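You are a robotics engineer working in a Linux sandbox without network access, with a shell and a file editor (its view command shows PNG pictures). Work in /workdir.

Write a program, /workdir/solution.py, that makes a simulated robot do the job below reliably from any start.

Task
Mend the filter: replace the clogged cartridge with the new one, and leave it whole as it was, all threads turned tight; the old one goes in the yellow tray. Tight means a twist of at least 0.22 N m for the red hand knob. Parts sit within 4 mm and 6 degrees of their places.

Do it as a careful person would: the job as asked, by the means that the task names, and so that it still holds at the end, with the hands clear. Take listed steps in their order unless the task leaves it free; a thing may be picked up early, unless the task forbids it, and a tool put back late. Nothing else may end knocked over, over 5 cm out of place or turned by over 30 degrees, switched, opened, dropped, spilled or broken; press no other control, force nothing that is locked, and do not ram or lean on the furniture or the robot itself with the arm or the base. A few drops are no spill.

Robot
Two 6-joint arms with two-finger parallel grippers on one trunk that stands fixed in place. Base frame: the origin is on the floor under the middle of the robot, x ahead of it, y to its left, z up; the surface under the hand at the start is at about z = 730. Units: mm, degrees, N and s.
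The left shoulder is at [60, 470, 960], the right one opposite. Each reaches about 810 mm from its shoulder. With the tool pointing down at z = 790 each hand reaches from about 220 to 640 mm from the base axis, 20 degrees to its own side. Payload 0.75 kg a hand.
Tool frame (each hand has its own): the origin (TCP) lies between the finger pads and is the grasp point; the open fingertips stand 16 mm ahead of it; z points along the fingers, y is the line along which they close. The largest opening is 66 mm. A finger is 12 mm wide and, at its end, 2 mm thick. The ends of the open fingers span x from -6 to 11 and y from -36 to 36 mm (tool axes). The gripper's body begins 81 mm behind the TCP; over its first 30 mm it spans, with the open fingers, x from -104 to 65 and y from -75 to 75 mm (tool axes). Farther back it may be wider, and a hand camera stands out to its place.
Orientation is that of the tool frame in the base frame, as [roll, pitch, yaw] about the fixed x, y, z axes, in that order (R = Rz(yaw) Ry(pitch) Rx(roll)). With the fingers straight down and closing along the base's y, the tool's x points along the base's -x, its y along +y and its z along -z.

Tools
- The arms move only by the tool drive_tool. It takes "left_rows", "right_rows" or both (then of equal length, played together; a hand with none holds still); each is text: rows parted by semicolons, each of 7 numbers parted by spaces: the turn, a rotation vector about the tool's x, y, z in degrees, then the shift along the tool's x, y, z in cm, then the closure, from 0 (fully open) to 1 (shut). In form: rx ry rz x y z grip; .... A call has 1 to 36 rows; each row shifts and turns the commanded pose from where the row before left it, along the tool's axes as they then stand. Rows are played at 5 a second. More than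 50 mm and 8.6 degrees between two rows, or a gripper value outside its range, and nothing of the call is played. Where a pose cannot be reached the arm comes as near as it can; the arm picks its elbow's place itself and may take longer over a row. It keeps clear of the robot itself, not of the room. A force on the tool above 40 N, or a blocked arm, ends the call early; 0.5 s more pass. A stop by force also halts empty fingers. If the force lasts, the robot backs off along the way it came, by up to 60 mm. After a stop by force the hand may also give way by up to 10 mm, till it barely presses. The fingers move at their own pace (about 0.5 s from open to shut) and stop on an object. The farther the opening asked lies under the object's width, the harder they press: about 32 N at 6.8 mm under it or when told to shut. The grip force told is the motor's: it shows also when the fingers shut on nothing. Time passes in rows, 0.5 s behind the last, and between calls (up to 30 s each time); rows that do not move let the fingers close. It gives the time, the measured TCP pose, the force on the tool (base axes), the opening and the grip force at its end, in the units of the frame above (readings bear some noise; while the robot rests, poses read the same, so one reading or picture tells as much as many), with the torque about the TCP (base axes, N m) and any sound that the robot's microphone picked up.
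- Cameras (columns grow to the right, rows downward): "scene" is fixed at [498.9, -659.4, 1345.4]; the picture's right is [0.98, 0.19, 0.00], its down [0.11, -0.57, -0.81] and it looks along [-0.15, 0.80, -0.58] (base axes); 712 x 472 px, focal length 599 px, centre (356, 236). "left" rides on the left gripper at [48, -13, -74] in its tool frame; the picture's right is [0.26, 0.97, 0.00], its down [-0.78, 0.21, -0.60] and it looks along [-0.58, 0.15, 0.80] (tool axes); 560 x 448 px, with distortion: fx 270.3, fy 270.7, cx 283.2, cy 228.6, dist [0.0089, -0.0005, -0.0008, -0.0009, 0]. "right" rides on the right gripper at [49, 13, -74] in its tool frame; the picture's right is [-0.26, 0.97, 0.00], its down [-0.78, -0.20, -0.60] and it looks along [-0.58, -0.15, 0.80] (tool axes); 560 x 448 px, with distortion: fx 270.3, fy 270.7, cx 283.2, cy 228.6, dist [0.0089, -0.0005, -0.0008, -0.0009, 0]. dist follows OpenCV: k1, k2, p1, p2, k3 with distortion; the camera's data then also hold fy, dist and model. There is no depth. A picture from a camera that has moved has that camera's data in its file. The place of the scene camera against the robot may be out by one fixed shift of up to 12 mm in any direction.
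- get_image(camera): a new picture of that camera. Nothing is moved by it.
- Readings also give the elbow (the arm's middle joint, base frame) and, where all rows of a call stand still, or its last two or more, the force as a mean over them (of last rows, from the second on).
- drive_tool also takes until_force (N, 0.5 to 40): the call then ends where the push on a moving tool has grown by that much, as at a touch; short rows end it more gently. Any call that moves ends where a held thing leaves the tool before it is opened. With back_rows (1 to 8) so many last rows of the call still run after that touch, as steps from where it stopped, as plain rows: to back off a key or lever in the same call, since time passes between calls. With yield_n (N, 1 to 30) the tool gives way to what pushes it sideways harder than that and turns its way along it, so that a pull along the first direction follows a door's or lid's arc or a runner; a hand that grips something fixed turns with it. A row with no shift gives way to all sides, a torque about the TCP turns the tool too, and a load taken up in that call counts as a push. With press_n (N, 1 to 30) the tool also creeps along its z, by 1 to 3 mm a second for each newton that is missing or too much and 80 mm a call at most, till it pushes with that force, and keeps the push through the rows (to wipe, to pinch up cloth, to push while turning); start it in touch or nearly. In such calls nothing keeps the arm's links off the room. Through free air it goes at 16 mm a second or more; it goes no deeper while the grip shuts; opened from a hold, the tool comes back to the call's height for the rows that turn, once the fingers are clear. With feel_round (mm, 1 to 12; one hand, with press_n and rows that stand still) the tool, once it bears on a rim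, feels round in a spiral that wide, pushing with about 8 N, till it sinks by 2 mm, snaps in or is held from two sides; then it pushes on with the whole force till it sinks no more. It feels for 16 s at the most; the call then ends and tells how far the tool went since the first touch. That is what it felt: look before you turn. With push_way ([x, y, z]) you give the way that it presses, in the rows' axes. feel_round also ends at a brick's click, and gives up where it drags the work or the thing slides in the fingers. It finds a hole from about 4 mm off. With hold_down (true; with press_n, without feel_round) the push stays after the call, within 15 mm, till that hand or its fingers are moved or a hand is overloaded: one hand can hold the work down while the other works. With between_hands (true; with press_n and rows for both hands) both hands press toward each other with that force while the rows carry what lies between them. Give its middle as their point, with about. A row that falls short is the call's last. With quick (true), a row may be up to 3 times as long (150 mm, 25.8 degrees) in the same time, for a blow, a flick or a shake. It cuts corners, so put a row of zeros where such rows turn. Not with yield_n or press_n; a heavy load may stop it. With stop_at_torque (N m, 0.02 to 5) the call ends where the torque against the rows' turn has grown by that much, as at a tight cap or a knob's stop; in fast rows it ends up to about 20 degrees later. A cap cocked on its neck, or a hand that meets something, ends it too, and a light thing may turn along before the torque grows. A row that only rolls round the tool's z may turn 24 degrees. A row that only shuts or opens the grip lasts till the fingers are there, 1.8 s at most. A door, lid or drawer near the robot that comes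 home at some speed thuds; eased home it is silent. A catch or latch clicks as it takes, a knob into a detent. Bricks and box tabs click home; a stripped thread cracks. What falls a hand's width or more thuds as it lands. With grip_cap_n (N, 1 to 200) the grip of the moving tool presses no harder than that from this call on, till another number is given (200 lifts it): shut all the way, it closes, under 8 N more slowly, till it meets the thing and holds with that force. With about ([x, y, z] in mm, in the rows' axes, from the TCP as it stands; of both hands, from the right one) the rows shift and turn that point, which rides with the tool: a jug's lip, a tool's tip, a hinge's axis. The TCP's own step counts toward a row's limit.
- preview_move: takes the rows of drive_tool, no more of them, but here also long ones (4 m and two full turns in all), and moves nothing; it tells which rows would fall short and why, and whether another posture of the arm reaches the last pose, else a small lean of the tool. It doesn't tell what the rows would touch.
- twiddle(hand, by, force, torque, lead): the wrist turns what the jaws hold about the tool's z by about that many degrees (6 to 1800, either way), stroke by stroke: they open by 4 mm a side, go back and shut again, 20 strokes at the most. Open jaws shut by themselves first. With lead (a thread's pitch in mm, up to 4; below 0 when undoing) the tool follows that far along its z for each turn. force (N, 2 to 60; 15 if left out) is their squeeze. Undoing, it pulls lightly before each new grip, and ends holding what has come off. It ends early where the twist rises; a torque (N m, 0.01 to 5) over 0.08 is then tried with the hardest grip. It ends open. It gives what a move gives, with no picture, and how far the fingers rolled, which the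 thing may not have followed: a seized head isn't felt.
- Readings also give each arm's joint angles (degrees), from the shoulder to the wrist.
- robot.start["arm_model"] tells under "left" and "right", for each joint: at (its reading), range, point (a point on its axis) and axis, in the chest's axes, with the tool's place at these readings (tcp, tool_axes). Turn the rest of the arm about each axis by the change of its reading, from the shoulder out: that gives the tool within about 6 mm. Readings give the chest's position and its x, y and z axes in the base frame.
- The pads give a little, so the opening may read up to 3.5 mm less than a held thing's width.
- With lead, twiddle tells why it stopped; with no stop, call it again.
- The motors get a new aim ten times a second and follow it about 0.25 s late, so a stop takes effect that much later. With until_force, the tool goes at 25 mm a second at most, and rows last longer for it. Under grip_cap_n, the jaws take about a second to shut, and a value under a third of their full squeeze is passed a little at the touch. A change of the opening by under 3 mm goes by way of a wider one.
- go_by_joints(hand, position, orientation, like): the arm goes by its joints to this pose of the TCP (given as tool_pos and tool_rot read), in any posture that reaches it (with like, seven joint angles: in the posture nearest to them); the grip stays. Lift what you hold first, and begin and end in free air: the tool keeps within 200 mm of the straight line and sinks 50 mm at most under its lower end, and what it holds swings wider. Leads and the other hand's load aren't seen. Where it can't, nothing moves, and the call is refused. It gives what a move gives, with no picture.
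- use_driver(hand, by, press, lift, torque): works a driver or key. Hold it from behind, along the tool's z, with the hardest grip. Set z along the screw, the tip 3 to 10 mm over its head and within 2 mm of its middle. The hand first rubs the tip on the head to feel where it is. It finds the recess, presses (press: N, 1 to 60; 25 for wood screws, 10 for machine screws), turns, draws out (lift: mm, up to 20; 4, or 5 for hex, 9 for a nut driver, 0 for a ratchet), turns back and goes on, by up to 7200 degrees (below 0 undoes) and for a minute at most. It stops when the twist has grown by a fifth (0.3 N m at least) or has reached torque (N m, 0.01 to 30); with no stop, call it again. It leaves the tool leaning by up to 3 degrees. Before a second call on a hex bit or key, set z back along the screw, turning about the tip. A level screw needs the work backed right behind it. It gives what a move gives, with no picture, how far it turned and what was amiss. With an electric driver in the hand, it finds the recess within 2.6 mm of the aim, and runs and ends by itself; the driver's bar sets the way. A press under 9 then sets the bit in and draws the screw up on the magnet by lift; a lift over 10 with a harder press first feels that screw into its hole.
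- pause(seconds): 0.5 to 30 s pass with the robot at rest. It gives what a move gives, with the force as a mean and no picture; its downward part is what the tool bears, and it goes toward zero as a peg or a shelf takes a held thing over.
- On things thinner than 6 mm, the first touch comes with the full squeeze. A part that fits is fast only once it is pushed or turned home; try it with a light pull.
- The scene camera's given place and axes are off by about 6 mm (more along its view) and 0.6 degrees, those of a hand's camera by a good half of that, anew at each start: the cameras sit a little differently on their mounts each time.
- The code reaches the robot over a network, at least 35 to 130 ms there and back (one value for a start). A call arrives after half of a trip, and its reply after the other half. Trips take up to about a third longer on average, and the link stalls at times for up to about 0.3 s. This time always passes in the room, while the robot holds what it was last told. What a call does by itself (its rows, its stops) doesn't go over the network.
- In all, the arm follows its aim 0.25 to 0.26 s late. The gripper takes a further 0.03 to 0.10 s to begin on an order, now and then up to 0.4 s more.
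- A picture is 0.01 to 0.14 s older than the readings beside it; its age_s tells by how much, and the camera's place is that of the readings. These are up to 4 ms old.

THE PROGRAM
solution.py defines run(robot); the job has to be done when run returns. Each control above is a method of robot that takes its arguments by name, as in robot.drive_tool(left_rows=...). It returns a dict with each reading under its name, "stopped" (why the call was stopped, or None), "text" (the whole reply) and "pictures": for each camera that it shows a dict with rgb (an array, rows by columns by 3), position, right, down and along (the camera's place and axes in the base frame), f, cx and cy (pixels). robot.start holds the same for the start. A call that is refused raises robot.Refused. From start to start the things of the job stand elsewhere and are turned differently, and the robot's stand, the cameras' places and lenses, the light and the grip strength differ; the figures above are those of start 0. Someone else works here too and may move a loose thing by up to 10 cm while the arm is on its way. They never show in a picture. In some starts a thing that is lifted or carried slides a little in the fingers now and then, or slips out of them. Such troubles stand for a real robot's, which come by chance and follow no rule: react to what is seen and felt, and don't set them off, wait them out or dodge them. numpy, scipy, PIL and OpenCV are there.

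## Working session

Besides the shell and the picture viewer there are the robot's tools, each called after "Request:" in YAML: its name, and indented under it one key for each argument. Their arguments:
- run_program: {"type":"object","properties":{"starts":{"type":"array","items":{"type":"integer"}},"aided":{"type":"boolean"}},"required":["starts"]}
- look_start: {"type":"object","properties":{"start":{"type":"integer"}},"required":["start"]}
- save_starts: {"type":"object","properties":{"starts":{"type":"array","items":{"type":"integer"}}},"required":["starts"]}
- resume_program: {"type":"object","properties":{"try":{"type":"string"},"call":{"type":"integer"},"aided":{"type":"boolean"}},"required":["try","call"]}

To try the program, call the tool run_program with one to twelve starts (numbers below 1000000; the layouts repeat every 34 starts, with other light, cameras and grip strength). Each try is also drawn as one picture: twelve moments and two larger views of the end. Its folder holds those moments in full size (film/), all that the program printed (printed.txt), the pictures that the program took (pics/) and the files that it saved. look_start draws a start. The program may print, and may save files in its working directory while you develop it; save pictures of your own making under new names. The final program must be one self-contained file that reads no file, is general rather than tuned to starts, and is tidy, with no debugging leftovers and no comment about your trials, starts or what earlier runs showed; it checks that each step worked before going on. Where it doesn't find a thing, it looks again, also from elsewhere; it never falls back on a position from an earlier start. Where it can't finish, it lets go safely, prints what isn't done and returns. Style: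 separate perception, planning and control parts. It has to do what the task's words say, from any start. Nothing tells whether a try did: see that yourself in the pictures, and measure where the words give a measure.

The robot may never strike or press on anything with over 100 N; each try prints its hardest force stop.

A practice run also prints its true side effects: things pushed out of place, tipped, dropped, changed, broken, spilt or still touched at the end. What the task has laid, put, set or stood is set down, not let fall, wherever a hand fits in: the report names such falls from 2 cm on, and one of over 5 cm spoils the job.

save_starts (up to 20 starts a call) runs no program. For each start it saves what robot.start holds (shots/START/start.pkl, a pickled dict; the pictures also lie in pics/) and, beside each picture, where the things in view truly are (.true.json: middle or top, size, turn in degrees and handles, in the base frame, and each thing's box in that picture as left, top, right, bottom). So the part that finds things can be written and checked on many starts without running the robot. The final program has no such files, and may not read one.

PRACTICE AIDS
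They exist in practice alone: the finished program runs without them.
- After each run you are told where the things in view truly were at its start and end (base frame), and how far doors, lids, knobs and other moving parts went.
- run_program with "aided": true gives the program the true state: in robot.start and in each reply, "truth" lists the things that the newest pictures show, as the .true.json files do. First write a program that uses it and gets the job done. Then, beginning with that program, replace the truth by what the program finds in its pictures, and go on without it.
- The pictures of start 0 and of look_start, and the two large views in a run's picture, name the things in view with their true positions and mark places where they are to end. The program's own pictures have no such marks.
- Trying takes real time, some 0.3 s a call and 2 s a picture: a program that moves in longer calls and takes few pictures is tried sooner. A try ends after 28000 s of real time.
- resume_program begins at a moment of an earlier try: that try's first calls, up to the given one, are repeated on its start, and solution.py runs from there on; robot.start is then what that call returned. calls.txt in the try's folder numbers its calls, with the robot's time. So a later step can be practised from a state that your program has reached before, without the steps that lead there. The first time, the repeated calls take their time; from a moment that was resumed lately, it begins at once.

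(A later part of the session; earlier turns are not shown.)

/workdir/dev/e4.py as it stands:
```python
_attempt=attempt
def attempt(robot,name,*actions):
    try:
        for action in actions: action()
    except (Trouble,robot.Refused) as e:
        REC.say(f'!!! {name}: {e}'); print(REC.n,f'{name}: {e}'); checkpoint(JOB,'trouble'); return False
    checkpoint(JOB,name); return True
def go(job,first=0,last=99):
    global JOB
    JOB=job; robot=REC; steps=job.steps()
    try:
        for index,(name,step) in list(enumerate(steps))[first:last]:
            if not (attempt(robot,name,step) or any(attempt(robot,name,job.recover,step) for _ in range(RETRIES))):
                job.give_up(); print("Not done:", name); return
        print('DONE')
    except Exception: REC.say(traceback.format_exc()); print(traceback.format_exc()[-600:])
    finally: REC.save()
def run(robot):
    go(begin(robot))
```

```bash
cd /workdir; cat src/e_plan.py
```

```text
# ======================================================================================
# Planning: grasps, free places and routes
# ======================================================================================

WRIST_LENGTH = 200.0                    # from the wrist's centre to the grasp point
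EASY_REACH, FULL_REACH = 555.0, 602.0   # from the shoulder to the wrist's centre
EASY_ROLL, FULL_ROLL = 158.0, 171.0     # of the last joint, either way
OVER_STUD = STUD_TOP + 14               # a part's foot at this height is clear of the stud

# A tool pose, the part's pose in the tool frame, and how far the fingers are open.
Plan = namedtuple("Plan", "cost pose hold opening", defaults=(None, FULL_OPENING))


@lru_cache
def hand_points(opening):
    """Points on the outside of the hand, in the tool frame."""
    points = []
    for side in (-1, 1):
        for back in range(0, 91, 15):
            far, near = finger_corners(side, opening, back)
            points += [far, near, (far[0], near[1], far[2]), (near[0], far[1], far[2])]
    points += [(x, y, z) for x in (-27, 2, 32) for y in np.linspace(-75, 75, 7) for z in (-81, -105)]
    points += [(x, y, z) for x in np.linspace(-104, 65, 8) for y in (-28, 0, 28) for z in (-75, -130)]
    points += [(x, y, -62) for x in (35, 65) for y in (-30, 0, 30)]
    points += [50 * level(angle) - back * EZ for angle in range(0, 360, 45) for back in (150, 200, 245)]
    return np.array(points, float)


def outline_points(part):
    ring = np.array([level(angle) for angle in range(0, 360, 30)] + [np.zeros(3)])
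    return np.vstack([radius * ring + z * EZ for radius, height in part.bulk for z in (0, height / 2, height)])


def clearance(scene, points, without=None):
    """The least distance from the points to the wall, the bench and the things on it."""
    nipples = scene.pot @ Pose((0, NIPPLE_END, NIPPLE_Z), turn(90 * EX))
    drums = [(scene.pot, 82, PLATE[2]), (scene.pot, *POT_BODY), (scene.pot, 5, STUD_TOP), (nipples, 9, 2 * NIPPLE_END)]
    drums += [(part.pose, *size) for part in scene.parts if part is not without and part.pose is not None for size in part.bulk]
    gaps = [WALL_X - points[..., 0], points[..., 2] - scene.floor(points) + 3, (points - scene.stand)[..., ::2].max(-1)]
    for pose, radius, height in drums:
        local = pose.inverse()(points)
        gaps.append(np.maximum(norm(local[..., :2]) - radius, abs(local[..., 2] - height / 2) - height / 2))
    local = scene.tray.inverse()(points)
    gaps.append(np.maximum(abs((abs(local[..., :2]) - TRAY[:2]).max(-1) + 2) - 2, local[..., 2] - TRAY[2]))
    return float(np.min(gaps))


def hold_for(part, lean, grip=None):
    """How an upright part sits in a tool that leans by this much toward where its camera faces."""
    return Pose((grip or part.grip) * EZ, turn(-lean * EY) @ UPSIDE_DOWN).inverse()


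def hover_height(part, upright=True):
    """How far above its grasp the fingertips are well over a part."""
    return 30 + (part.height - part.grip if upright else part.radius)


def raised(pose, height):
    """The tool pose moved up in the plane between its fingers."""
    closing = pose.R[:, 1]
    return pose.shifted(height * unit(EZ - closing[2] * closing))


def aligned(pose, hold, place, step=0):
    """The tool pose, turned least from this one, at which a part with this hold is at the place.

    The part's spin about its axis is free, or free by multiples of `step`.
    """
    R = turn_onto(pose.R @ hold.axis, place.axis) @ pose.R
    if step:
        R = turn(place.axis * wrapped(rotvec(place.R @ (R @ hold.R).T) @ place.axis, step)) @ R
    return Pose(place.p - R @ hold.p, R)


def wrist_distance(arm, pose):
    """How far the wrist's centre is from the shoulder."""
    return norm(arm.in_base(pose)(-WRIST_LENGTH * EZ) - arm.kinematics.shoulder)


def to_shoulder(arm, point):
    """The level way from a point to the arm's shoulder."""
    return (arm.kinematics.shoulder - arm.kit(point)) * (1, 1, 0)


def slanted(scene, arm, part, place, pivot):
    """The place as the hand has to treat it.

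    The knob is turned with the hand upright. On the stud that can be just out of reach, and the
    hand leans outward by a few degrees, about the point at height `pivot` on the knob's axis.
    """
    if part is not scene.knob or not scene.over_stud(place):
        return place
    highest = Pose(scene.on_stud(part.seat + part.grip + hover_height(part)).p, UPSIDE_DOWN)
    lean = np.clip(np.degrees((wrist_distance(arm, highest) - FULL_REACH + 1.5) / WRIST_LENGTH), 0, 8)
    tip = turn(lean * np.cross(EZ, unit(to_shoulder(arm, place.p))))
    return Pose(place(pivot * EZ), tip @ place.R) @ Pose(-pivot * EZ)


def grasp_place(scene, arm, part):
    return slanted(scene, arm, part, part.pose, part.grip)


def cheapest(plans):
    return min(filter(None, plans), key=lambda plan: plan.cost, default=None)


def plan_reach(scene, arm, part, place, hold, rise, step=10, narrow=False):
    """The easiest tool pose with a part, held like this, at the place and `rise` above it; or None.

    The part may be spun about its axis by multiples of `step`. In a narrow place the fingers
    open only a little and may come close to other things.
    """
    opening, least_room = (part.width + 11, 0) if narrow else (FULL_OPENING, 6)
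    rated, drop = [], 6 if part and arm.part is part else 0     # a deep hold brings the fingertips down first
    for spin in range(0, 360, step):
        pose = place.spun(spin) @ hold.inverse()
        reach = max(wrist_distance(arm, pose), wrist_distance(arm, raised(pose, rise)))
        if reach < FULL_REACH and pose.axis[2] < -0.2:
            room = clearance(scene, raised(pose, drop)(hand_points(opening)), part)
            if room > least_room:
                flat_view, askew = max(0, 0.6 + pose.R[2] @ arm.camera.mount.axis), abs(pose.R[2, 1])
                cost = 0.02 * reach + max(0, reach - EASY_REACH) + 3 * max(0, 25 - room) + 40 * flat_view + 100 * askew
                rated.append(Plan(cost, pose, hold, opening))
    best = None
    for plan in sorted(rated, key=lambda entry: entry.cost):
        if best and plan.cost > best.cost:
            break
        q, miss = arm.solve(plan.pose)
        inside = (abs(q - arm.kinematics.limits.T) > 7).all() and abs(q[ROLL]) < EASY_ROLL
        if miss < 1 and inside and q[WRIST] > 15 and abs(q[FOREARM]) < 100:
            extra = 0.015 * abs(q[ROLL] - arm.joints[ROLL]) + max(0, 35 - q[WRIST])
            best = cheapest([best, plan._replace(cost=plan.cost + extra)])
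    return best


def plan_grasp(scene, arm, part):
    """The grasp on an upright part with which it can be fitted, or None."""
    if not part.upright:
        return None
    rise = max(hover_height(part), (OVER_STUD - part.seat) * part.fitted)
    return plan_reach(scene, arm, part, grasp_place(scene, arm, part), hold_for(part, part.lean), rise, part.step or 10)


def plan_view(scene, arm, target):
    """A tool pose from which the camera sees a point and its surroundings clear of the fingers, or None."""
    sight = arm.camera.mount(vec(0, -70, 310))
    return cheapest(plan_reach(scene, arm, None, Pose(target), Pose(sight, UPSIDE_DOWN @ turn(lean * EY)), 0, 30)
                    for lean in (-20, 0, 20))


def can_stand(hold):
    """Whether a part that is held like this can be stood on its foot."""
    return hold.axis[2] < -0.3 and hold.inverse()(hand_points(FULL_OPENING))[:, 2].min() > -2


def squared(pose):
    """The pose spun about its axis until its y is level."""
    across = unit(np.cross(EZ, pose.axis) + 1e-3 * EY)
    return Pose(pose.p, np.column_stack([np.cross(across, pose.axis), across, pose.axis]))


def possible_holds(part):
    """The ways to hold a loose part, each with a cost; the most useful for standing it up come first."""
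    tilt, holds = angle_between(part.pose.axis, EZ), []
    grips = [part.grip]
    if not part.upright:
        grips.append(part.height - part.grip if part.reversible else (part.head.low + part.head.high) / 2)
    for lean, grip, back in product((part.lean, *range(-170, 181, 10)), grips, (0, 6, 11)):
        if abs(abs(lean) - tilt) < 65:
            hold = hold_for(part, lean, grip).shifted(back * EZ)
            cost = abs(lean - part.lean) if part.upright else abs(abs(lean) - tilt / 2)
            holds.append((cost + 5 * back + 100 * (not can_stand(hold)) + 0.3 * (part.grip - grip), hold))
    return sorted(holds, key=lambda entry: entry[0])


def plan_any_grasp(scene, arm, part):
    """A grasp with which a loose part can be stood upright elsewhere, or at least laid better; or None."""
    place, best = part.pose if part.upright else squared(part.pose), None
    for narrow, (cost, hold) in product((False, True), possible_holds(part)):
        if best is None or cost + 300 * narrow < best.cost - 10:
            plan = plan_reach(scene, arm, part, place, hold, hover_height(part, part.upright), part.step or 10, narrow)
            best = cheapest([best, plan and plan._replace(cost=plan.cost + cost + 300 * narrow)])
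    return best


def resting_poses(part, spot, tilt):
    """The ways in which a part can rest with this tilt and its middle over a spot."""
    for heading in range(0, 360, 30) if tilt % 180 else [0]:
        R = turn(heading * EZ) @ turn(tilt * EY)
        yield Pose(spot + dict(part.rests)[tilt] * EZ - R[:, 2] * (1, 1, 0) * part.height / 2, R)


def free_spot(scene, part, users, spared=(), tilt=0):
    """The best free place for a part to rest with this tilt, or None.

    users: the arms that have to reach it, each with the holds of which one will do.
    spared: other parts, each with a place kept for it.
    """
    radius, step = (np.hypot(part.radius, part.height / 2), 20) if tilt else (part.radius, 10)
    spots = np.pad(grid((180, step), (400, step)), ((0, 0), (0, 1)))
    on_bench = (abs(spots[:, :2]) < (-BENCH_EDGE_X - radius - 10, BENCH_END - radius)).all(1)
    spots = spots[on_board(spots, radius + 4 if tilt else min(radius, 30) + 4) | (~on_board(spots, -radius - 8) & on_bench)]
    spots[:, 2] = np.where(on_board(spots), BOARD_Z, BENCH_Z)
    room = [norm(np.maximum(abs(pose.inverse()(spots)[:, :2]) - half, 0))
            for pose, half in ((scene.pot, (PLATE[0], NIPPLE_END)), (scene.tray, TRAY[:2]))]
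    for other in scene.parts:
        if other is not part and other.pose is not None and not other.fitted:
            room.append(norm(spots[:, :2] - other.middle[:2]) - (other.radius if other.upright else other.height / 1.7) - 10)
    room += [norm(spots - place.p) - other.radius - 10 for other, place in spared if place]
    room = np.min(room, axis=0) - radius
    distance = np.array([norm(to_shoulder(arm, spots)) for arm, _ in users])
    cost = 2 * np.maximum(0, 30 - room) + 0.05 * norm(spots - scene.pot.p) + 60 * ~on_board(spots)
    cost += np.maximum(0, spots[:, 0] - BOARD[1])
    cost += 0.5 * np.maximum(0, distance.max(0) - 540) + np.maximum(0, 330 - distance.min(0))
    best, rise = None, hover_height(part, not tilt)
    for k in [k for k in np.argsort(cost) if room[k] > 6 and distance[:, k].max() < 680]:
        if best and cost[k] > best.cost - (40 if tilt else 11):
            break
        for place in resting_poses(part, spots[k], tilt):
            plans = (cheapest(plan_reach(scene, arm, part, place, hold, rise, 180 if tilt % 180 else 20) for hold in holds)
                     for arm, holds in users)
            plans = list(takewhile(bool, plans))
            if len(plans) == len(users):
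                best = cheapest([best, Plan(cost[k] + max(plan.cost for plan in plans), place)])
    return best and best.pose


def better_rest(scene, arm, taker):
    """A free place where the held part rests nearer to upright, or can be grasped better next time; or None."""
    part = arm.part
    if can_stand(arm.hold):
        for user, leans in ((taker, [part.lean]), (arm, [part.lean]), (taker, [-40, 40])):
            place = free_spot(scene, part, [(arm, [arm.hold]), (user, [hold_for(part, lean) for lean in leans])])
            if place:
                return place
    own = arm.hold.spun(bearing(arm.hold.R[1]) - 90)
    for tilt, _ in part.rests[1:]:
        if abs(angle_between(own.axis, -EZ) - tilt) < 65:
            holds = [hold_for(part, lean * max(tilt - 45, 25)).shifted(6 * EZ) for lean in (-1, 1)]
            place = free_spot(scene, part, [(arm, [own]), (arm, holds)], tilt=tilt)
            if place:
                return place
    return None


def within_reach(arm, pose):
    """The pose, drawn in toward the shoulder as far as needed."""
    inward = unit(to_shoulder(arm, pose.p))
    for _ in range(3):
        pose = pose.shifted(inward * max(0, wrist_distance(arm, pose) - FULL_REACH + 1))
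    return pose


def route(scene, arm, goal):
    """Joint angles that lead to the goal, over everything in the way and no higher than needed."""
    points = hand_points(round(arm.width))
    if arm.part:
        points = np.vstack([points, arm.hold(outline_points(arm.part))])
    start, end = arm.pose, arm.solve(goal)[0]
    needed = min(20, *(clearance(scene, pose(points), arm.part) - 3 for pose in (start, goal)))
    best = None
    for back, height in product((0, 70), [0, *np.arange(max(start.p[2], goal.p[2]), 1130, 20)]):
        corners = [arm.joints]
        for pose, seed in ((start, arm.joints), (goal, end)):
            if height > pose.p[2]:
                corners.append(arm.solve(within_reach(arm, pose.shifted((-back, 0, height - pose.p[2]))), seed)[0])
        path = joint_path(arm, corners + [end])
        room = clearance(scene, np.array([arm.pose_at(q)(points) for q in path]), arm.part)
        if room >= needed:
            return path
        if best is None or room > best[0]:
            best = room, path
    if best[0] < min(needed, 5) - 3:
        raise Trouble("there is no free way for the arm")
    return best[1]


def eased(count):
    """The shares of a way that is gone in about `count` rows, slowly at both ends."""
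    pace = np.ones(count) if count < 2 else np.r_[0.4, np.ones(count - 1), 0.45, 0.2]
    return np.cumsum(pace) / pace.sum()


def joint_path(arm, corners, speed=36):
    path = []
    for a, b in zip(corners, corners[1:]):
        J = arm.kinematics.velocities((a + b) / 2)[1]
        count = int(max(norm(J[3:] @ (b - a)) / speed, norm(J[:3] @ (b - a)) / 7.5)) + 1
        path += [a + share * (b - a) for share in eased(count)]
    return path


def straight_path(arm, goal, speed):
    """Joint angles along the straight line to a pose, `speed` mm a row."""
    start, path, q = arm.pose, [], arm.joints
    twist = start.twist_to(goal)
    for share in eased(int(max(norm(twist[3:]) / speed, norm(twist[:3]) / 6)) + 1):
        q = arm.solve(start.nudged(twist * share), q)[0]
        path.append(q)
    return path


def with_roll(arm, pose, roll):
    """The tool pose spun so that the last joint stands at this angle."""
    return pose.spun(arm.solve(pose)[0][ROLL] - roll)
```

```bash
cd /workdir; cat src/g_job.py
```

```text
# ======================================================================================
# Control: the job
# ======================================================================================

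STAND_EDGE = vec(185, 0, 860)           # the upper front edge of the robot's base plate, base frame
PARKING = vec(300, 420, 1030)           # of the left hand, base frame
THREAD_LENGTH, LEAD_IN = 8.0, 3.0
PULL = 15.0                             # a lift that pulls with about as many N at what stays put
TIGHT, TIGHT_ENOUGH = 0.30, 0.25         # the twist aimed at, and the least that is accepted
STROKE_START, STROKE_END = 150.0, 165.0
RETRIES = 4
SURVEY = [vec(x, y, BOARD_Z) for y in (-220, -380, -60, 100, 260, 400) for x in (-80, 110)]
SEEK = [np.zeros(3)] * 2 + [level(angle) for angle in (0, 120, 240, 60, 180, 300)]


class Job:
    """The steps of the repair. The near arm works at the pot; the other one passes cartridges on."""

    def __init__(self, robot):
        self.robot, self.scene = robot, Scene()
        self.arms = [Arm(robot, side, self.scene) for side in ("left", "right")]
        self.near, self.parked = None, []
        self.handled = None                 # the part that was last reached for

    # ---- looking ---------------------------------------------------------------------

    def find_kit(self):
        data = self.robot.start["pictures"]
        for shift in (vec(-30, 0, 30), vec(0, 40, 0), vec(0, -80, 0)):
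            pictures = self.locate_hands(data)
            if all(picture.located for picture in pictures):
                break
            for arm in self.arms:
                arm.move(arm.pose.shifted(shift))
            data = {name: self.robot.get_image(camera=name)["pictures"][name] for name in ("left", "right", "scene")}
        else:
            raise Trouble("the kit's board is not to be seen")
        origin = self.arms[0].kit.p - np.mean([arm.error[3:] for arm in self.arms], axis=0) * (1, 1, 0)
        for arm in self.arms:
            arm.kit, arm.error = Pose(origin), arm.error + np.r_[0, 0, 0, origin - arm.kit.p]
        self.scene.stand = STAND_EDGE - origin
        self.near = min(self.arms, key=lambda arm: norm(to_shoulder(arm, self.scene.pot.p)) + 20 * (arm.side == "left"))
        self.scene.find_tray(pictures[0])
        if not self.scene.find(pictures[1], self.scene.new):
            self.search(self.scene.new)

    def locate_hands(self, data):
        pictures = [arm.camera.prepare(data[arm.side], arm.width) for arm in self.arms]
        origin = locate_kit(pictures + [Picture(data["scene"])])
        for arm in self.arms:
            arm.place_kit(Pose(origin))
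        return [arm.look(data[arm.side]) for arm in self.arms]

    def survey(self, first):
        """Pictures of the bench from above, beginning with those around a point."""
        targets = sorted(SURVEY, key=lambda target: norm(target - first))
        arms = sorted(self.arms, key=lambda arm: norm(to_shoulder(arm, first)) + 150 * (arm in self.parked))
        for group in ([first, *targets[:2]], targets[2:]):
            for arm, target in ((arm, target) for arm in arms for target in group if not arm.part):
                plan = plan_view(self.scene, arm, target)
                if plan:
                    self.use(arm)
                    arm.travel(plan.pose)
                    picture = arm.look()
                    if picture.located:
                        yield picture

    def search(self, part):
        first = part.pose.p * (1, 1, 0) + (part.pose.p[2] if part.fitted else BOARD_Z) * EZ if part.pose else SURVEY[0]
        if not any(self.scene.find(picture, part) for picture in self.survey(first)):
            raise Trouble(f"the {part.name} is not to be seen")

    # ---- handling --------------------------------------------------------------------

    def park(self, arm):
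        if arm not in self.parked:
            place = arm.kit.inverse()(PARKING * (1, 1 if arm.side == "left" else -1, 1))
            arm.travel(with_roll(arm, Pose(place, UPSIDE_DOWN), arm.joints[ROLL]))
            self.parked.append(arm)

    def use(self, arm):
        """Clears the bench for this arm."""
        self.park(self.arms[arm is self.arms[0]])
        self.parked = [other for other in self.parked if other is not arm]

    def pick(self, arm, part, plan):
        """Grips a part; tells whether it was still where the plan has it."""
        self.use(arm)
        self.handled = part
        arm.open(plan.opening)
        expected = part.pose
        arm.travel(raised(plan.pose, hover_height(part, part.upright)))
        if not self.scene.find(arm.look(), part):
            self.search(part)
            return False
        if norm(part.pose.p - expected.p) > 15 or angle_between(part.pose.axis, expected.axis) > 15:
            return False
        arm.move(aligned(plan.pose, plan.hold, grasp_place(self.scene, arm, part), part.step), 12)
        self.scene.follow(arm.look(), part)
        self.close_on(arm, part, plan.hold)
        return True

    def close_on(self, arm, part, hold):
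        goal = aligned(arm.pose, hold, grasp_place(self.scene, arm, part), part.step)
        if norm((goal.p - arm.pose.p) * (1, 1, 0.5)) > 12:
            raise Trouble(f"the fingers did not get round the {part.name}")
        arm.settle(goal, across=1.5 if part.fitted else 2)
        if not arm.grip(part):
            raise Trouble(f"the fingers missed the {part.name}")

    def hover(self, arm, place):
        """Brings the held part over a place; gives the picture from there."""
        rise = hover_height(arm.part)
        plans = (plan_reach(self.scene, arm, arm.part, place, arm.hold, rise, narrow=narrow) for narrow in (False, True))
        plan = next(filter(None, plans), None)
        if plan is None:
            raise Trouble(f"the place for the {arm.part.name} is out of reach")
        arm.travel(raised(plan.pose, rise))
        return arm.look()

    def set_down(self, arm, place):
        """Puts the part that hovers over a place down on it; gives the picture after letting go."""
        part = arm.part
        arm.move(aligned(arm.pose, arm.hold, place).shifted(-5 * EZ), 9, free=False)
        if arm.held_pose.p[2] > place.p[2] + 3:
            arm.lift(-min(arm.held_pose.p[2] - place.p[2] + 4, 10), free=False)
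        if arm.held_pose.p[2] > place.p[2] + 10:
            raise Trouble(f"something is in the way of the {part.name}")
        self.release(arm)
        part.pose = Pose((*part.pose.p[:2], place.p[2]), part.pose.R)
        picture = arm.look()
        if not self.scene.find(picture, part) or (place.axis[2] > 0.9 and not part.upright):
            raise Trouble(f"the {part.name} does not stand where it was put")
        return picture

    def put(self, arm, place):
        if place is None:
            raise Trouble(f"there is no free place for the {arm.part.name}")
        self.hover(arm, place)
        self.set_down(arm, place)

    def stand_aside(self, arm, takers=(), spared=()):
        """Stands the held part on a free place, from which the takers can grasp it too."""
        part = arm.part
        users = [(arm, [arm.hold])] + [(taker, [hold_for(part, part.lean)]) for taker in takers]
        self.put(arm, free_spot(self.scene, part, users, spared) or free_spot(self.scene, part, users[:1]))

    def release(self, arm):
        """Opens the fingers and lifts them off the part."""
        height = hover_height(arm.part, arm.held_pose.axis[2] > 0.9) + 3 if arm.part else 40
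        arm.open()
        arm.move(within_reach(arm, raised(arm.pose, height)))

    def lift_off(self, arm):
        """Lifts the held part clear of what it stands on, or of the stud."""
        part, on_stud = arm.part, self.scene.over_stud(arm.held_pose)
        height = self.scene.on_stud(OVER_STUD).p[2] - arm.held_pose.p[2] if on_stud else 30
        goal = arm.pose.shifted(max(height, 0) * EZ)
        arm.move(goal, 14, free=not on_stud)
        if arm.pose.p[2] < goal.p[2] - 8:
            arm.move(goal.shifted(8 * EZ))
        if arm.pose.p[2] < goal.p[2] - 10:
            raise Trouble(f"the {part.name} does not come up")
        part.fitted = False

    def pass_on(self, part, taker):
        """Takes a loose part one step toward standing upright where the taker can grasp it."""
        arm = next((arm for arm in self.arms if arm.part is part), None)
        if arm is None:
            plans = {arm: plan_any_grasp(self.scene, arm, part) for arm in self.arms}
            if not any(plans.values()):
                raise Trouble(f"the {part.name} is out of reach")
            arm = min(filter(plans.get, self.arms), key=lambda arm: plans[arm].cost)
            if not self.pick(arm, part, plans[arm]):
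                return
            self.lift_off(arm)
        turned = part.end_for_end(arm.hold)
        place = None if part is self.scene.old and turned.axis[2] < arm.hold.axis[2] else better_rest(self.scene, arm, taker)
        if place is None and part.reversible:
            arm.hold = turned
            place = better_rest(self.scene, arm, taker)
        self.put(arm, place)

    def fetch(self, part, arm):
        """Ends with the part lifted in this arm's fingers, held so that it can be fitted."""
        for _ in range(8):
            if arm.part is part and angle_between(arm.hold.axis, hold_for(part, part.lean).axis) < 12:
                return
            plan = None if any(other.part is part for other in self.arms) else plan_grasp(self.scene, arm, part)
            if plan is None and part.fitted:
                raise Trouble(f"the {part.name} is out of reach")
            if plan is None:
                self.pass_on(part, arm)
            elif self.pick(arm, part, plan):
                if part.fitted and part is self.scene.knob:
                    self.unscrew(arm)
                self.lift_off(arm)
        raise Trouble(f"the {part.name} could not be picked up")

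    # ---- the stud --------------------------------------------------------------------

    def bring_over_stud(self, arm):
        part, scene = arm.part, self.scene
        for _ in range(3):
            over = slanted(scene, arm, part, scene.on_stud(OVER_STUD), part.bore)
            plan = plan_reach(scene, arm, part, Pose(scene.on_stud(part.seat).p, over.R), arm.hold, OVER_STUD - part.seat)
            if plan is None:
                raise Trouble("the stud is out of reach")
            pose = with_roll(arm, plan.pose, STROKE_END) if part is scene.knob else plan.pose
            arm.travel(aligned(pose, arm.hold, over))
            scene.find_pot(arm.look())
            if norm(scene.on_stud(OVER_STUD).p - over.p) < 10:
                return
        raise Trouble("the pot does not stay in its place")

    def thread_on(self, arm, offset, across):
        """Lowers the held part on the stud's tip, aiming off by `offset`; gives how far it has sunk over it."""
        part, scene = arm.part, self.scene
        entry = (STUD_TOP - part.bore) * EZ

        def ready(stud):
            place = slanted(scene, arm, part, stud.shifted(entry + offset), part.bore)
            return arm.above(aligned(arm.pose, arm.hold, place), 5)

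        if abs(arm.held_pose.p[2] - BOARD_Z - entry[2] - 5) > 3:
            arm.move(ready(scene.on_stud(0)), 12)
        arm.settle(ready(scene.find_stud(arm.look())), arm.hold(part.bore * EZ), across)
        arm.lift(BOARD_Z + entry[2] - 8 - arm.held_pose.p[2], free=False)
        return BOARD_Z + entry[2] - arm.held_pose.p[2]

    def draw_off(self, arm):
        """Lifts the held part just over the stud's tip."""
        arm.lift(BOARD_Z + STUD_TOP - arm.part.bore + 5 - arm.held_pose.p[2])

    def fit(self, part):
        """Puts the cartridge or the hood over the stud and down on its seat."""
        arm, scene = self.near, self.scene
        if part.fitted and abs(scene.rise(part)) < 3:
            return
        self.fetch(part, arm)
        self.bring_over_stud(arm)
        for offset in SEEK:
            if self.thread_on(arm, 3 * offset, 1.2) > 3.5:
                break
            self.draw_off(arm)
        else:
            raise Trouble(f"the {part.name} does not go over the stud")
        for lean in (0, 2, -2):
            seat = scene.on_stud(part.seat - 4)
            arm.move(aligned(arm.pose, arm.hold, Pose(seat.p, turn(lean * arm.pose.R[:, 1]))), 10, free=False)
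            if scene.rise(part, arm.held_pose) < 4:
                break
            arm.lift(10)
            arm.look()
        else:
            raise Trouble(f"the {part.name} does not go down on its seat")
        part.fitted = True
        self.release(arm)
        picture = arm.look()
        if not scene.find(picture, part) or not part.fitted or abs(scene.rise(part)) > 3:
            raise Trouble(f"the {part.name} does not sit right")
        scene.find_stud(picture)

    # ---- the knob's thread -----------------------------------------------------------

    def regrip(self, arm, roll):
        """Lets go of the knob on its stud, turns the hand to about this roll and grips again.

        Gives the twist that the empty hand reads after that turn: the friction of its joint.
        """
        knob = self.scene.knob
        hold = hold_for(knob, 0)
        arm.open(52)
        arm.roll_to(arm.solve(aligned(with_roll(arm, arm.pose, roll), hold, knob.pose, knob.step))[0][ROLL])
        friction = arm.twist
        if not self.scene.find(arm.look(), knob) or not knob.fitted:
            raise Trouble("the knob is not to be seen on its stud")
        self.close_on(arm, knob, hold)
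        return friction

    def comes_free(self, arm):
        """Pulls lightly at the knob."""
        before = self.scene.rise(arm.part, arm.held_pose)
        arm.lift(PULL, free=False)
        if self.scene.rise(arm.part, arm.held_pose) > min(before, THREAD_LENGTH) + PULL / 3:
            return True
        arm.ease_off()
        return False

    def unscrew(self, arm):
        knob = self.scene.knob
        for _ in range(14):
            if arm.joints[ROLL] > 0:
                self.regrip(arm, -STROKE_START)
            arm.roll_to(STROKE_END)
            if self.scene.rise(knob, arm.held_pose) > THREAD_LENGTH - 3 and self.comes_free(arm):
                return
        raise Trouble("the knob does not come off")

    def start_thread(self, arm):
        """Sets the held knob on the stud and gives it its first turn."""
        self.bring_over_stud(arm)
        least = 0
        for offset in SEEK:
            sunk = self.thread_on(arm, 1.8 * offset, 0.7)
            least = min(least, sunk)
            if least + 1.3 < sunk < LEAD_IN + 2.5:
                arm.roll_to(-STROKE_END, grip=LIGHT_GRIP)
                if not self.comes_free(arm):
                    arm.part.fitted = True
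                    return
            self.draw_off(arm)
            arm.roll_to(STROKE_END)
        self.lift_off(arm)
        self.stand_aside(arm)
        raise Trouble("the knob does not take the thread")

    def tighten(self, arm, friction):
        """Turns the seated knob on in small steps; tells whether it has become tight."""
        twists = [0.0]
        while len(twists) < 25 and arm.aim[ROLL] > 2 - FULL_ROLL:
            arm.roll_to(arm.aim[ROLL] - 2)
            twists.append(arm.twist - friction)
            if np.mean(twists[-2:]) > TIGHT or (len(twists) > 4 and max(twists) < 0.12):
                break
        means = np.convolve(twists, np.full(3, 1 / 3))
        return np.mean(twists[-2:]) > TIGHT or (len(twists) == 25 and means.max() > TIGHT_ENOUGH)

    def run_down(self, arm):
        """Turns the knob down its thread, stroke by stroke, and then tight."""
        frictions, rises = [], []
        for _ in range(16):
            frictions.append(-self.regrip(arm, STROKE_START))
            rises.append(self.scene.rise(self.scene.knob))
            if len(rises) > 3 and rises[-1] > max(3, rises[-4] - 1):
                self.unscrew(arm)
                self.lift_off(arm)
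                raise Trouble("the knob does not run down its thread")
            free = arm.roll_to(-STROKE_END, 23 if rises[-1] > 2.3 else 5, grip=LIGHT_GRIP, stop_at_torque=0.1)
            if not free and rises[-1] < 3 and self.tighten(arm, np.clip(np.mean(frictions), 0, 0.15)):
                return
        raise Trouble("the knob does not get tight")

    # ---- the steps -------------------------------------------------------------------

    def stand_up_new(self):
        """Stands a toppled new cartridge up while the mat is still clear, if it can be reached now."""
        new = self.scene.new
        for _ in range(5):
            if any(arm.part is new or (not new.upright and plan_any_grasp(self.scene, arm, new)) for arm in self.arms):
                self.pass_on(new, self.near)

    def spare_places(self, part):
        """The places that have to stay free when this part is put aside."""
        scene, spared = self.scene, []
        if part is not scene.old and (self.near is not self.arms[0] or not plan_grasp(scene, self.near, scene.new)):
            users = [(arm, [hold_for(scene.old, scene.old.lean)]) for arm in self.arms]
            spared.append((scene.old, free_spot(scene, scene.old, users)))
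        if part is scene.knob:
            spared.append((scene.hood, free_spot(scene, scene.hood, [(self.near, [hold_for(scene.hood, scene.hood.lean)])], spared)))
        return spared

    def take_off(self, part, takers=()):
        if part.fitted or self.near.part is part:
            self.fetch(part, self.near)
            self.stand_aside(self.near, takers, self.spare_places(part))

    def discard_old(self):
        old, scene, left = self.scene.old, self.scene, self.arms[0]
        if self.near is not left:
            self.take_off(old, [left])
        if left.part is old or not in_tray(old.middle, scene.tray, 15):
            self.fetch(old, left)
            for _ in range(3):
                place = Pose((*scene.tray.p[:2], TRAY_FLOOR))
                scene.find_tray(self.hover(left, place))
                if in_tray(place.p, scene.tray, old.radius + 15):
                    break
            scene.find_tray(self.set_down(left, place))
        if not in_tray(old.middle, scene.tray, 15):
            raise Trouble("the old cartridge is not in the tray")

    def screw_on_knob(self):
        arm, scene, knob = self.near, self.scene, self.scene.knob
        if knob.fitted:
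            plan = plan_grasp(scene, arm, knob)
            if plan is None or not self.pick(arm, knob, plan):
                raise Trouble("the knob could not be gripped")
            if self.comes_free(arm):
                self.lift_off(arm)
        if not knob.fitted:
            self.fetch(knob, arm)
            self.start_thread(arm)
        self.run_down(arm)
        self.release(arm)
        if not scene.find(arm.look(), knob) or not knob.fitted or scene.rise(knob) > 3:
            raise Trouble("the knob does not sit on the hood")

    def clear_hands(self):
        for arm in sorted(self.arms, key=lambda arm: arm is not self.near):
            self.park(arm)

    def steps(self):
        scene = self.scene
        return [
            ("find the kit", self.find_kit),
            ("stand up the new cartridge", self.stand_up_new),
            ("take off the knob", lambda: self.take_off(scene.knob)),
            ("take off the hood", lambda: self.take_off(scene.hood)),
            ("put the old cartridge in the tray", self.discard_old),
            ("fit the new cartridge", lambda: self.fit(scene.new)),
            ("fit the hood", lambda: self.fit(scene.hood)),
            ("screw on the knob", self.screw_on_knob),
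            ("clear the hands", self.clear_hands),
        ]

    # ---- when a step fails -----------------------------------------------------------

    def come_clear(self):
        """Ends all pushing, and lifts the hands, with any loose part in them, clear of the things."""
        for arm in self.arms:
            if arm not in self.parked:
                arm.ease_off()
                if arm.part and not arm.part.fitted:
                    self.lift_off(arm)
                else:
                    self.release(arm)

    def recover(self):
        """Gets ready to try a step again."""
        if self.near is None:
            return
        self.come_clear()
        part = self.handled
        for arm in self.arms:
            if arm not in self.parked:
                picture = arm.look()
                self.scene.find_pot(picture)
                if part and (arm.part is part or self.scene.find(picture, part)):
                    part = None
        if part:
            self.search(part)

    def give_up(self):
        """Stands down what is held and clears the hands, as far as that works."""
        actions = [self.come_clear]
        actions += [lambda arm=arm: arm.part and self.stand_aside(arm) for arm in self.arms]
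        actions += [lambda arm=arm: arm.part and self.lower_and_let_go(arm) for arm in self.arms]
        for action in [*actions, self.clear_hands] if self.near else []:
            attempt(self.robot, "letting go", action)

    def lower_and_let_go(self, arm):
        """Lowers the held part on whatever is under it and lets go."""
        arm.move(arm.pose.shifted((BENCH_Z - arm.held_pose.p[2]) * EZ), 5, until_force=12)
        self.release(arm)


def attempt(robot, name, *actions):
    """Does the actions one after another; tells whether they all worked."""
    try:
        for action in actions:
            action()
    except (Trouble, robot.Refused) as trouble:
        print(f"{name}: {trouble}")
        return False
    return True


def run(robot):
    job = Job(robot)
    steps = job.steps()
    for index, (name, step) in enumerate(steps):
        if not (attempt(robot, name, step) or any(attempt(robot, name, job.recover, step) for _ in range(RETRIES))):
            job.give_up()
            print("Not done:", "; ".join(name for name, _ in steps[index:]))
            return
    print("The filter is mended and the old cartridge is in the tray.")
```

```bash
cd /workdir; cat > dev/final.sh <<'E'
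#!/bin/bash
cd /workdir; cat src/*.py | grep -v 'picture.board, picture.plate = board, plate' > solution.py; python3 -m py_compile solution.py && awk 'length>120' solution.py | wc -l
E
chmod +x dev/final.sh; dev/final.sh; cat > dev/mk.sh <<'E'
#!/bin/bash
cd /workdir; if [ $1 = e4.py ]; then cat src/*.py dev/rec.py dev/e4.py; else cat src/*.py dev/rec.py dev/e4.py dev/$1; fi > solution.py; python3 -m py_compile solution.py
E
python3 -m pyflakes solution.py 2>&1 | head; tail -5 solution.py
```

```text
13
python3.13: No module named pyflakes
        if not (attempt(robot, name, step) or any(attempt(robot, name, job.recover, step) for _ in range(RETRIES))):
            job.give_up()
            print("Not done:", "; ".join(name for name, _ in steps[index:]))
            return
    print("The filter is mended and the old cartridge is in the tray.")
```

Request:
run_program:
  starts: [204,205,212,221]

```text
start 204: the program ran to its end; ended at 395 s after 206 calls; force stops 0; side effects: none; picture: runs/018_start204/film.png
truly, at the start (base frame, mm): new cartridge middle [542.0, -230.0, 784.0], turned -178.0 degrees; filter hood middle [470.0, -100.0, 834.0], turned -90.0 degrees; red hand knob middle [470.0, -100.0, 885.0], turned -90.0 degrees; clogged cartridge middle [470.0, -100.0, 804.0], turned -90.0 degrees; yellow tray top [470.0, 145.0, 746.0], turned -90.0 degrees; dust filter pot middle [470.0, -100.0, 813.0], turned -90.0 degrees; filter kit board middle [460.0, -100.0, 736.0], turned -90.0 degrees; yellow tray middle [470.0, 145.0, 757.0], turned -90.0 degrees
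truly, at the end (base frame, mm): new cartridge middle [470.0, -98.0, 804.0], turned -157.0 degrees; filter hood middle [470.0, -98.0, 834.0], turned -91.0 degrees; red hand knob middle [469.0, -99.0, 885.0], turned -151.0 degrees; clogged cartridge middle [471.0, 143.0, 788.0], turned -48.0 degrees; yellow tray top [470.0, 145.0, 746.0], turned -90.0 degrees; gold trimming burr middle [385.0, 640.0, 773.0], turned -90.0 degrees; spindle leaflet middle [573.0, 630.0, 863.0], turned -90.0 degrees; yellow tray middle [470.0, 145.0, 757.0], turned -90.0 degrees
The filter is mended and the old cartridge is in the tray.

start 205: the program ran to its end; ended at 437 s after 224 calls; force stops 0; side effects: none; picture: runs/018_start205/film.png
truly, at the start (base frame, mm): new cartridge middle [643.0, -184.0, 756.0], turned 89.0 degrees; filter hood middle [470.0, -100.0, 834.0], turned -90.0 degrees; red hand knob middle [470.0, -100.0, 885.0], turned -90.0 degrees; clogged cartridge middle [470.0, -100.0, 804.0], turned -90.0 degrees; yellow tray top [470.0, 145.0, 746.0], turned -90.0 degrees; yellow tray middle [470.0, 145.0, 757.0], turned -90.0 degrees; dust filter pot middle [470.0, -100.0, 813.0], turned -90.0 degrees; filter kit board middle [460.0, -100.0, 736.0], turned -90.0 degrees
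truly, at the end (base frame, mm): clogged cartridge middle [472.0, 141.0, 788.0], turned -53.0 degrees; spindle leaflet middle [574.0, 630.0, 863.0], turned -90.0 degrees; yellow tray middle [470.0, 145.0, 757.0], turned -90.0 degrees; pad carton middle [165.0, -730.0, 738.0], turned -86.0 degrees
The filter is mended and the old cartridge is in the tray.

start 212: the program ran to its end; ended at 428 s after 216 calls; force stops 0; side effects: none; picture: runs/018_start212/film.png
truly, at the start (base frame, mm): new cartridge middle [647.0, -208.0, 756.0], turned 90.0 degrees; filter hood middle [470.0, 50.0, 834.0], turned -90.0 degrees; red hand knob middle [470.0, 50.0, 885.0], turned -90.0 degrees; clogged cartridge middle [470.0, 50.0, 804.0], turned -90.0 degrees; yellow tray top [470.0, 295.0, 746.0], turned -90.0 degrees; dust filter pot middle [470.0, 50.0, 813.0], turned -90.0 degrees; filter kit board middle [460.0, 50.0, 736.0], turned -90.0 degrees; yellow tray middle [470.0, 295.0, 757.0], turned -90.0 degrees
truly, at the end (base frame, mm): new cartridge middle [470.0, 49.0, 804.0], turned 36.0 degrees; filter hood middle [471.0, 49.0, 834.0], turned -110.0 degrees; red hand knob middle [470.0, 49.0, 885.0], turned 153.0 degrees; clogged cartridge middle [473.0, 294.0, 788.0], turned -70.0 degrees; yellow tray top [470.0, 295.0, 746.0], turned -90.0 degrees; yellow tray middle [470.0, 295.0, 757.0], turned -90.0 degrees; pad carton middle [165.0, -580.0, 738.0], turned -86.0 degrees; blue mailer left inner wall middle [165.0, -686.0, 731.0], turned to 0.0 degrees (shut 90.0, open 0.0); blue mailer left wall top middle [165.0, -720.0, 731.0], turned to 0.0 degrees (shut 90.0, open 0.0)
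truly, parts that move: blue mailer left inner wall turns from 90 (shut) to 0 (open) degrees: 0 at the start, 0 to 0 on the way, 0 at the end; blue mailer left wall top turns from 90 (shut) to 0 (open) degrees: 0 at the start, 0 to 0 on the way, 0 at the end
fit the hood: the hood slipped out of the fingers
The filter is mended and the old cartridge is in the tray.

start 221: the program ran to its end; ended at 404 s after 205 calls; force stops 0; side effects: none; picture: runs/018_start221/film.png
truly, at the start (base frame, mm): new cartridge middle [435.0, -290.0, 784.0], turned -153.0 degrees; filter hood middle [420.0, 0.0, 834.0], turned -90.0 degrees; red hand knob middle [420.0, 0.0, 885.0], turned -90.0 degrees; clogged cartridge middle [420.0, 0.0, 804.0], turned -90.0 degrees; yellow tray top [420.0, 245.0, 746.0], turned -90.0 degrees; yellow tray middle [420.0, 245.0, 757.0], turned -90.0 degrees; dust filter pot middle [420.0, 0.0, 813.0], turned -90.0 degrees; filter kit board middle [410.0, 0.0, 736.0], turned -90.0 degrees
truly, at the end (base frame, mm): new cartridge middle [421.0, 2.0, 804.0], turned -104.0 degrees; filter hood middle [421.0, 0.0, 834.0], turned -90.0 degrees; red hand knob middle [420.0, 1.0, 885.0], turned 145.0 degrees; clogged cartridge middle [418.0, 241.0, 788.0], turned -99.0 degrees; yellow tray top [420.0, 245.0, 746.0], turned -90.0 degrees; yellow tray middle [420.0, 245.0, 757.0], turned -90.0 degrees; gold trimming burr middle [335.0, 740.0, 773.0], turned -90.0 degrees; spindle leaflet middle [524.0, 730.0, 863.0], turned -90.0 degrees
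The filter is mended and the old cartridge is in the tray.
```

View /workdir/runs/018_start205/film.png

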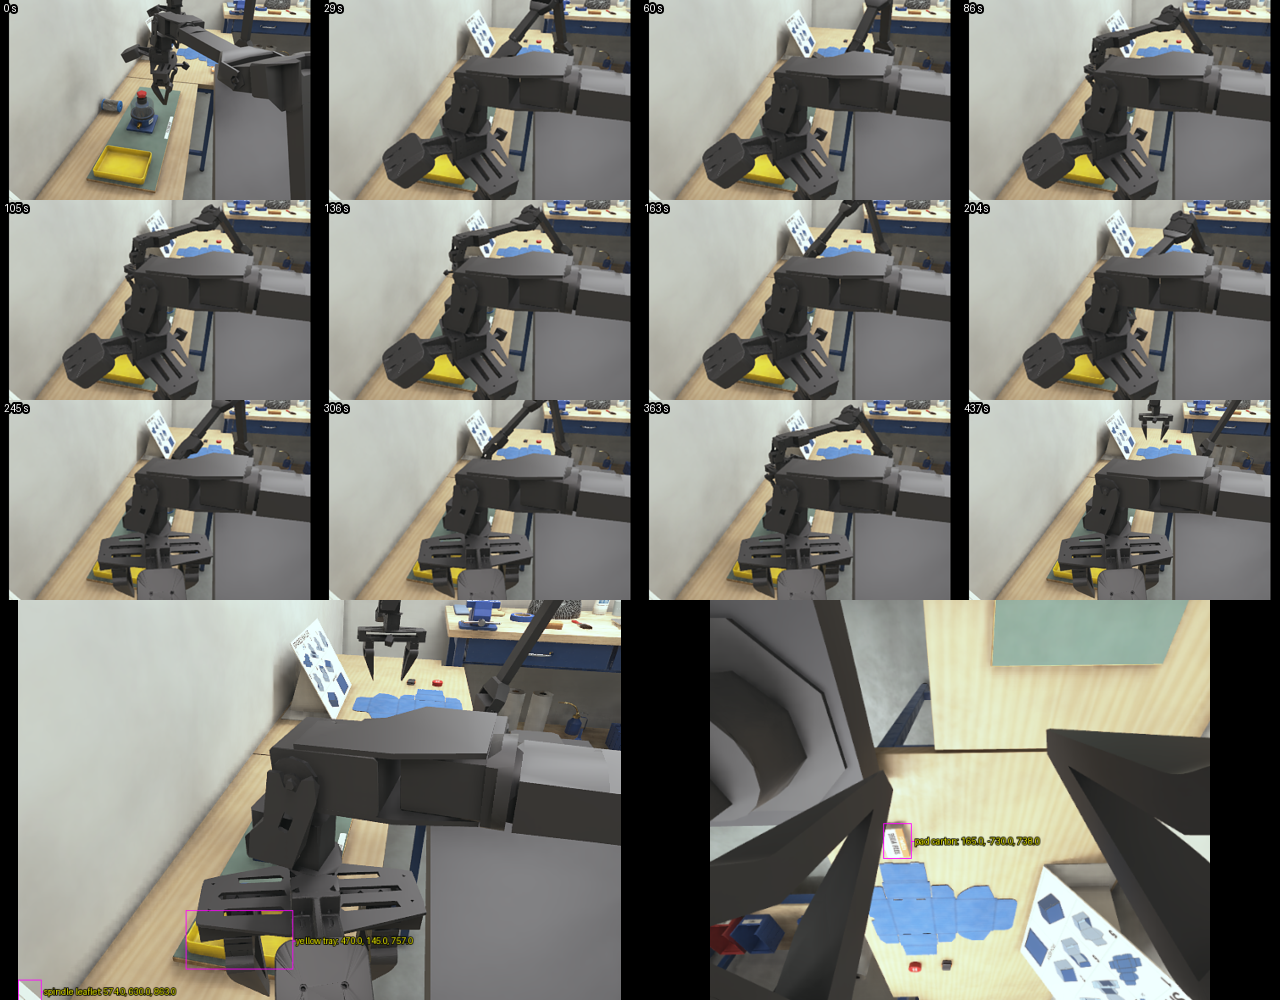

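```bash
cd /workdir; cp solution.py dev/final_018.py; ls runs/018_start205 runs/018_start205/film; tail -22 runs/018_start205/calls.txt | cut -c1-200
```

```text
runs/018_start205:
calls.txt
film
film.png
pics
printed.txt
solution.py

runs/018_start205/film:
00_0s.png
01_29s.png
02_60s.png
03_86s.png
04_105s.png
05_136s.png
06_163s.png
07_204s.png
08_245s.png
09_306s.png
10_363s.png
11_437s.png
203 402.6 s get_image
204 404.0 s drive_tool
205 413.9 s drive_tool
206 416.6 s drive_tool
207 417.6 s drive_tool
208 418.5 s drive_tool
209 419.4 s drive_tool
210 420.4 s drive_tool
211 421.4 s drive_tool
212 422.3 s drive_tool
213 423.3 s drive_tool
214 424.2 s drive_tool
215 425.2 s drive_tool
216 426.2 s drive_tool
217 427.1 s drive_tool
218 428.1 s drive_tool
219 429.0 s drive_tool
220 430.0 s drive_tool
221 431.1 s drive_tool
222 433.1 s drive_tool
223 433.1 s get_image
224 437.2 s drive_tool
```

```bash
cd /workdir; dev/mk.sh e8.py; grep -n "^def run\|^def go\|^def attempt" solution.py; cat dev/ed.py; cat dev/mock.py | head -80
```

```text
1851:def attempt(robot, name, *actions):
1862:def run(robot):
1959:def attempt(robot,name,*actions):
1965:def go(job,first=0,last=99):
1975:def run(robot):
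1979:def run(robot):
def sub(f,a,b,n=1):
    f='/workdir/'+f; s=open(f).read(); assert s.count(a)>=1,(f,a); open(f,'w').write(s.replace(a,b) if n==0 else s.replace(a,b,n))
def cut(f,a,b,new):
    f='/workdir/'+f; s=open(f).read(); i=s.index(a); j=s.index(b,i) if b else len(s); open(f,'w').write(s[:i]+new+s[j:])
"""planning-only check of the job on all layouts: the arms teleport, vision is the truth"""
exec(open('/workdir/dev/lib.py').read())
import json,time
class R: pass
class Pic: located=True
def _play(self,steps,**o):
    self.joints=self.aim.copy(); self.read=self.kinematics.forward(self.joints)
    self.width=2*self.part.head.radius-1 if self.part else self.opening; self.rows=getattr(self,'rows',0)+len(steps)+3; return True
Arm._play=_play
JOINT_SAG*=0; JOINT_SLACK*=0
Arm.look=lambda self,data=None: Pic()
def _grip(self,part):
    self.opening=2*part.head.radius-12; self.part=part; self.hold=self.pose.inverse()@part.pose; self.width=2*part.head.radius-1; return True
Arm.grip=_grip
def _find(self,p,part):
    if part.fitted: part.pose=Pose(self.on_stud(part.seat).p,part.pose.R)
    return True
Scene.find=Scene.follow=_find
Scene.find_tray=lambda self,p: True
Job.unscrew=lambda self,arm: None
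Job.comes_free=lambda self,arm: False
Job.run_down=lambda self,arm: None
Scene.find_pot=lambda self,p: True
Scene.find_stud=lambda self,p: self.on_stud(0)
def _st(self,arm):
    self.bring_over_stud(arm); self.thread_on(arm,0*EZ,1); arm.roll_to(-STROKE_END); arm.move(aligned(arm.pose,arm.hold,self.scene.on_stud(arm.part.seat))); arm.part.fitted=True
Job.start_thread=_st
OUT=[]
_sd=Job.set_down
def sd(self,arm,place,*a,**k):
    p=plan_reach(self.scene,arm,arm.part,place,arm.hold,hover_height(arm.part)); OUT.append(f"{arm.side[0]}:{arm.part.name[:3]}->({place.p[0]:.0f},{place.p[1]:.0f}){'' if place.axis[2]>.9 else 't%.0f'%angle_between(place.axis,EZ)}c{p.cost if p else -1:.0f}"+(f"q{arm.solve(p.pose)[0][3:].round()}" if p and p.pose.axis[2]>-.9 else '')); _sd(self,arm,place,*a,**k)
Job.set_down=sd
_pk=Job.pick
def pk(self,arm,part,plan):
    OUT.append(f"{arm.side[0]}^{part.name[:3]}{np.degrees(np.arctan2(plan.hold.axis[0],-plan.hold.axis[2])):.0f} c{plan.cost:.0f}"+(f" lean{np.degrees(np.arctan2(plan.hold.axis[0],-plan.hold.axis[2])):.0f} yz{plan.pose.R[2,1]:.2f} q{arm.solve(plan.pose)[0][3:].round()}" if not part.upright else '')); return _pk(self,arm,part,plan)
Job.pick=pk
def setup(s):
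    r=R(); r.start=st=pickle.load(open(f'/workdir/shots/{s}/start.pkl','rb')); T={}
    for c in ('scene','left','right'):
        for t in json.load(open(f'/workdir/shots/{s}/pics/000_{c}.true.json'))['things']:
            if 'centre' in t: T[t['name']]=t
    P=vec(*T['filter kit board']['centre'][:2],0)+(10,0,0); j=Job(r); n=T['new cartridge']
    for a in j.arms: a.kit=Pose(P)
    j.scene.stand=STAND_EDGE-P
    Rn=turn((n['yaw']+90)*EZ)@turn(n['tilt']*EY)
    if n['tilt'] and Rn[:2,2]@(vec(*n['centre'])-P)[:2]<0: Rn=Rn@UPSIDE_DOWN
    j.scene.new.pose=Pose(vec(*n['centre'])-P-Rn@(42.5*EZ),Rn)
    j.near=min(j.arms,key=lambda a:norm(to_shoulder(a,0*EZ))+20*(a.side=='left'))
    return j,P
if __name__=='__main__':
  for s in [int(a) for a in sys.argv[1:]] or range(34):
    j,P=setup(s); OUT.clear(); t0=time.time()
    try:
        for name,step in j.steps()[1:]: step()
    except Trouble as e: OUT.append(f'!!! {name}: {e}')
    print(s,P[:2],j.near.side,*OUT,f'{time.time()-t0:.1f}s rows',sum(getattr(a,'rows',0) for a in j.arms),flush=True)
```

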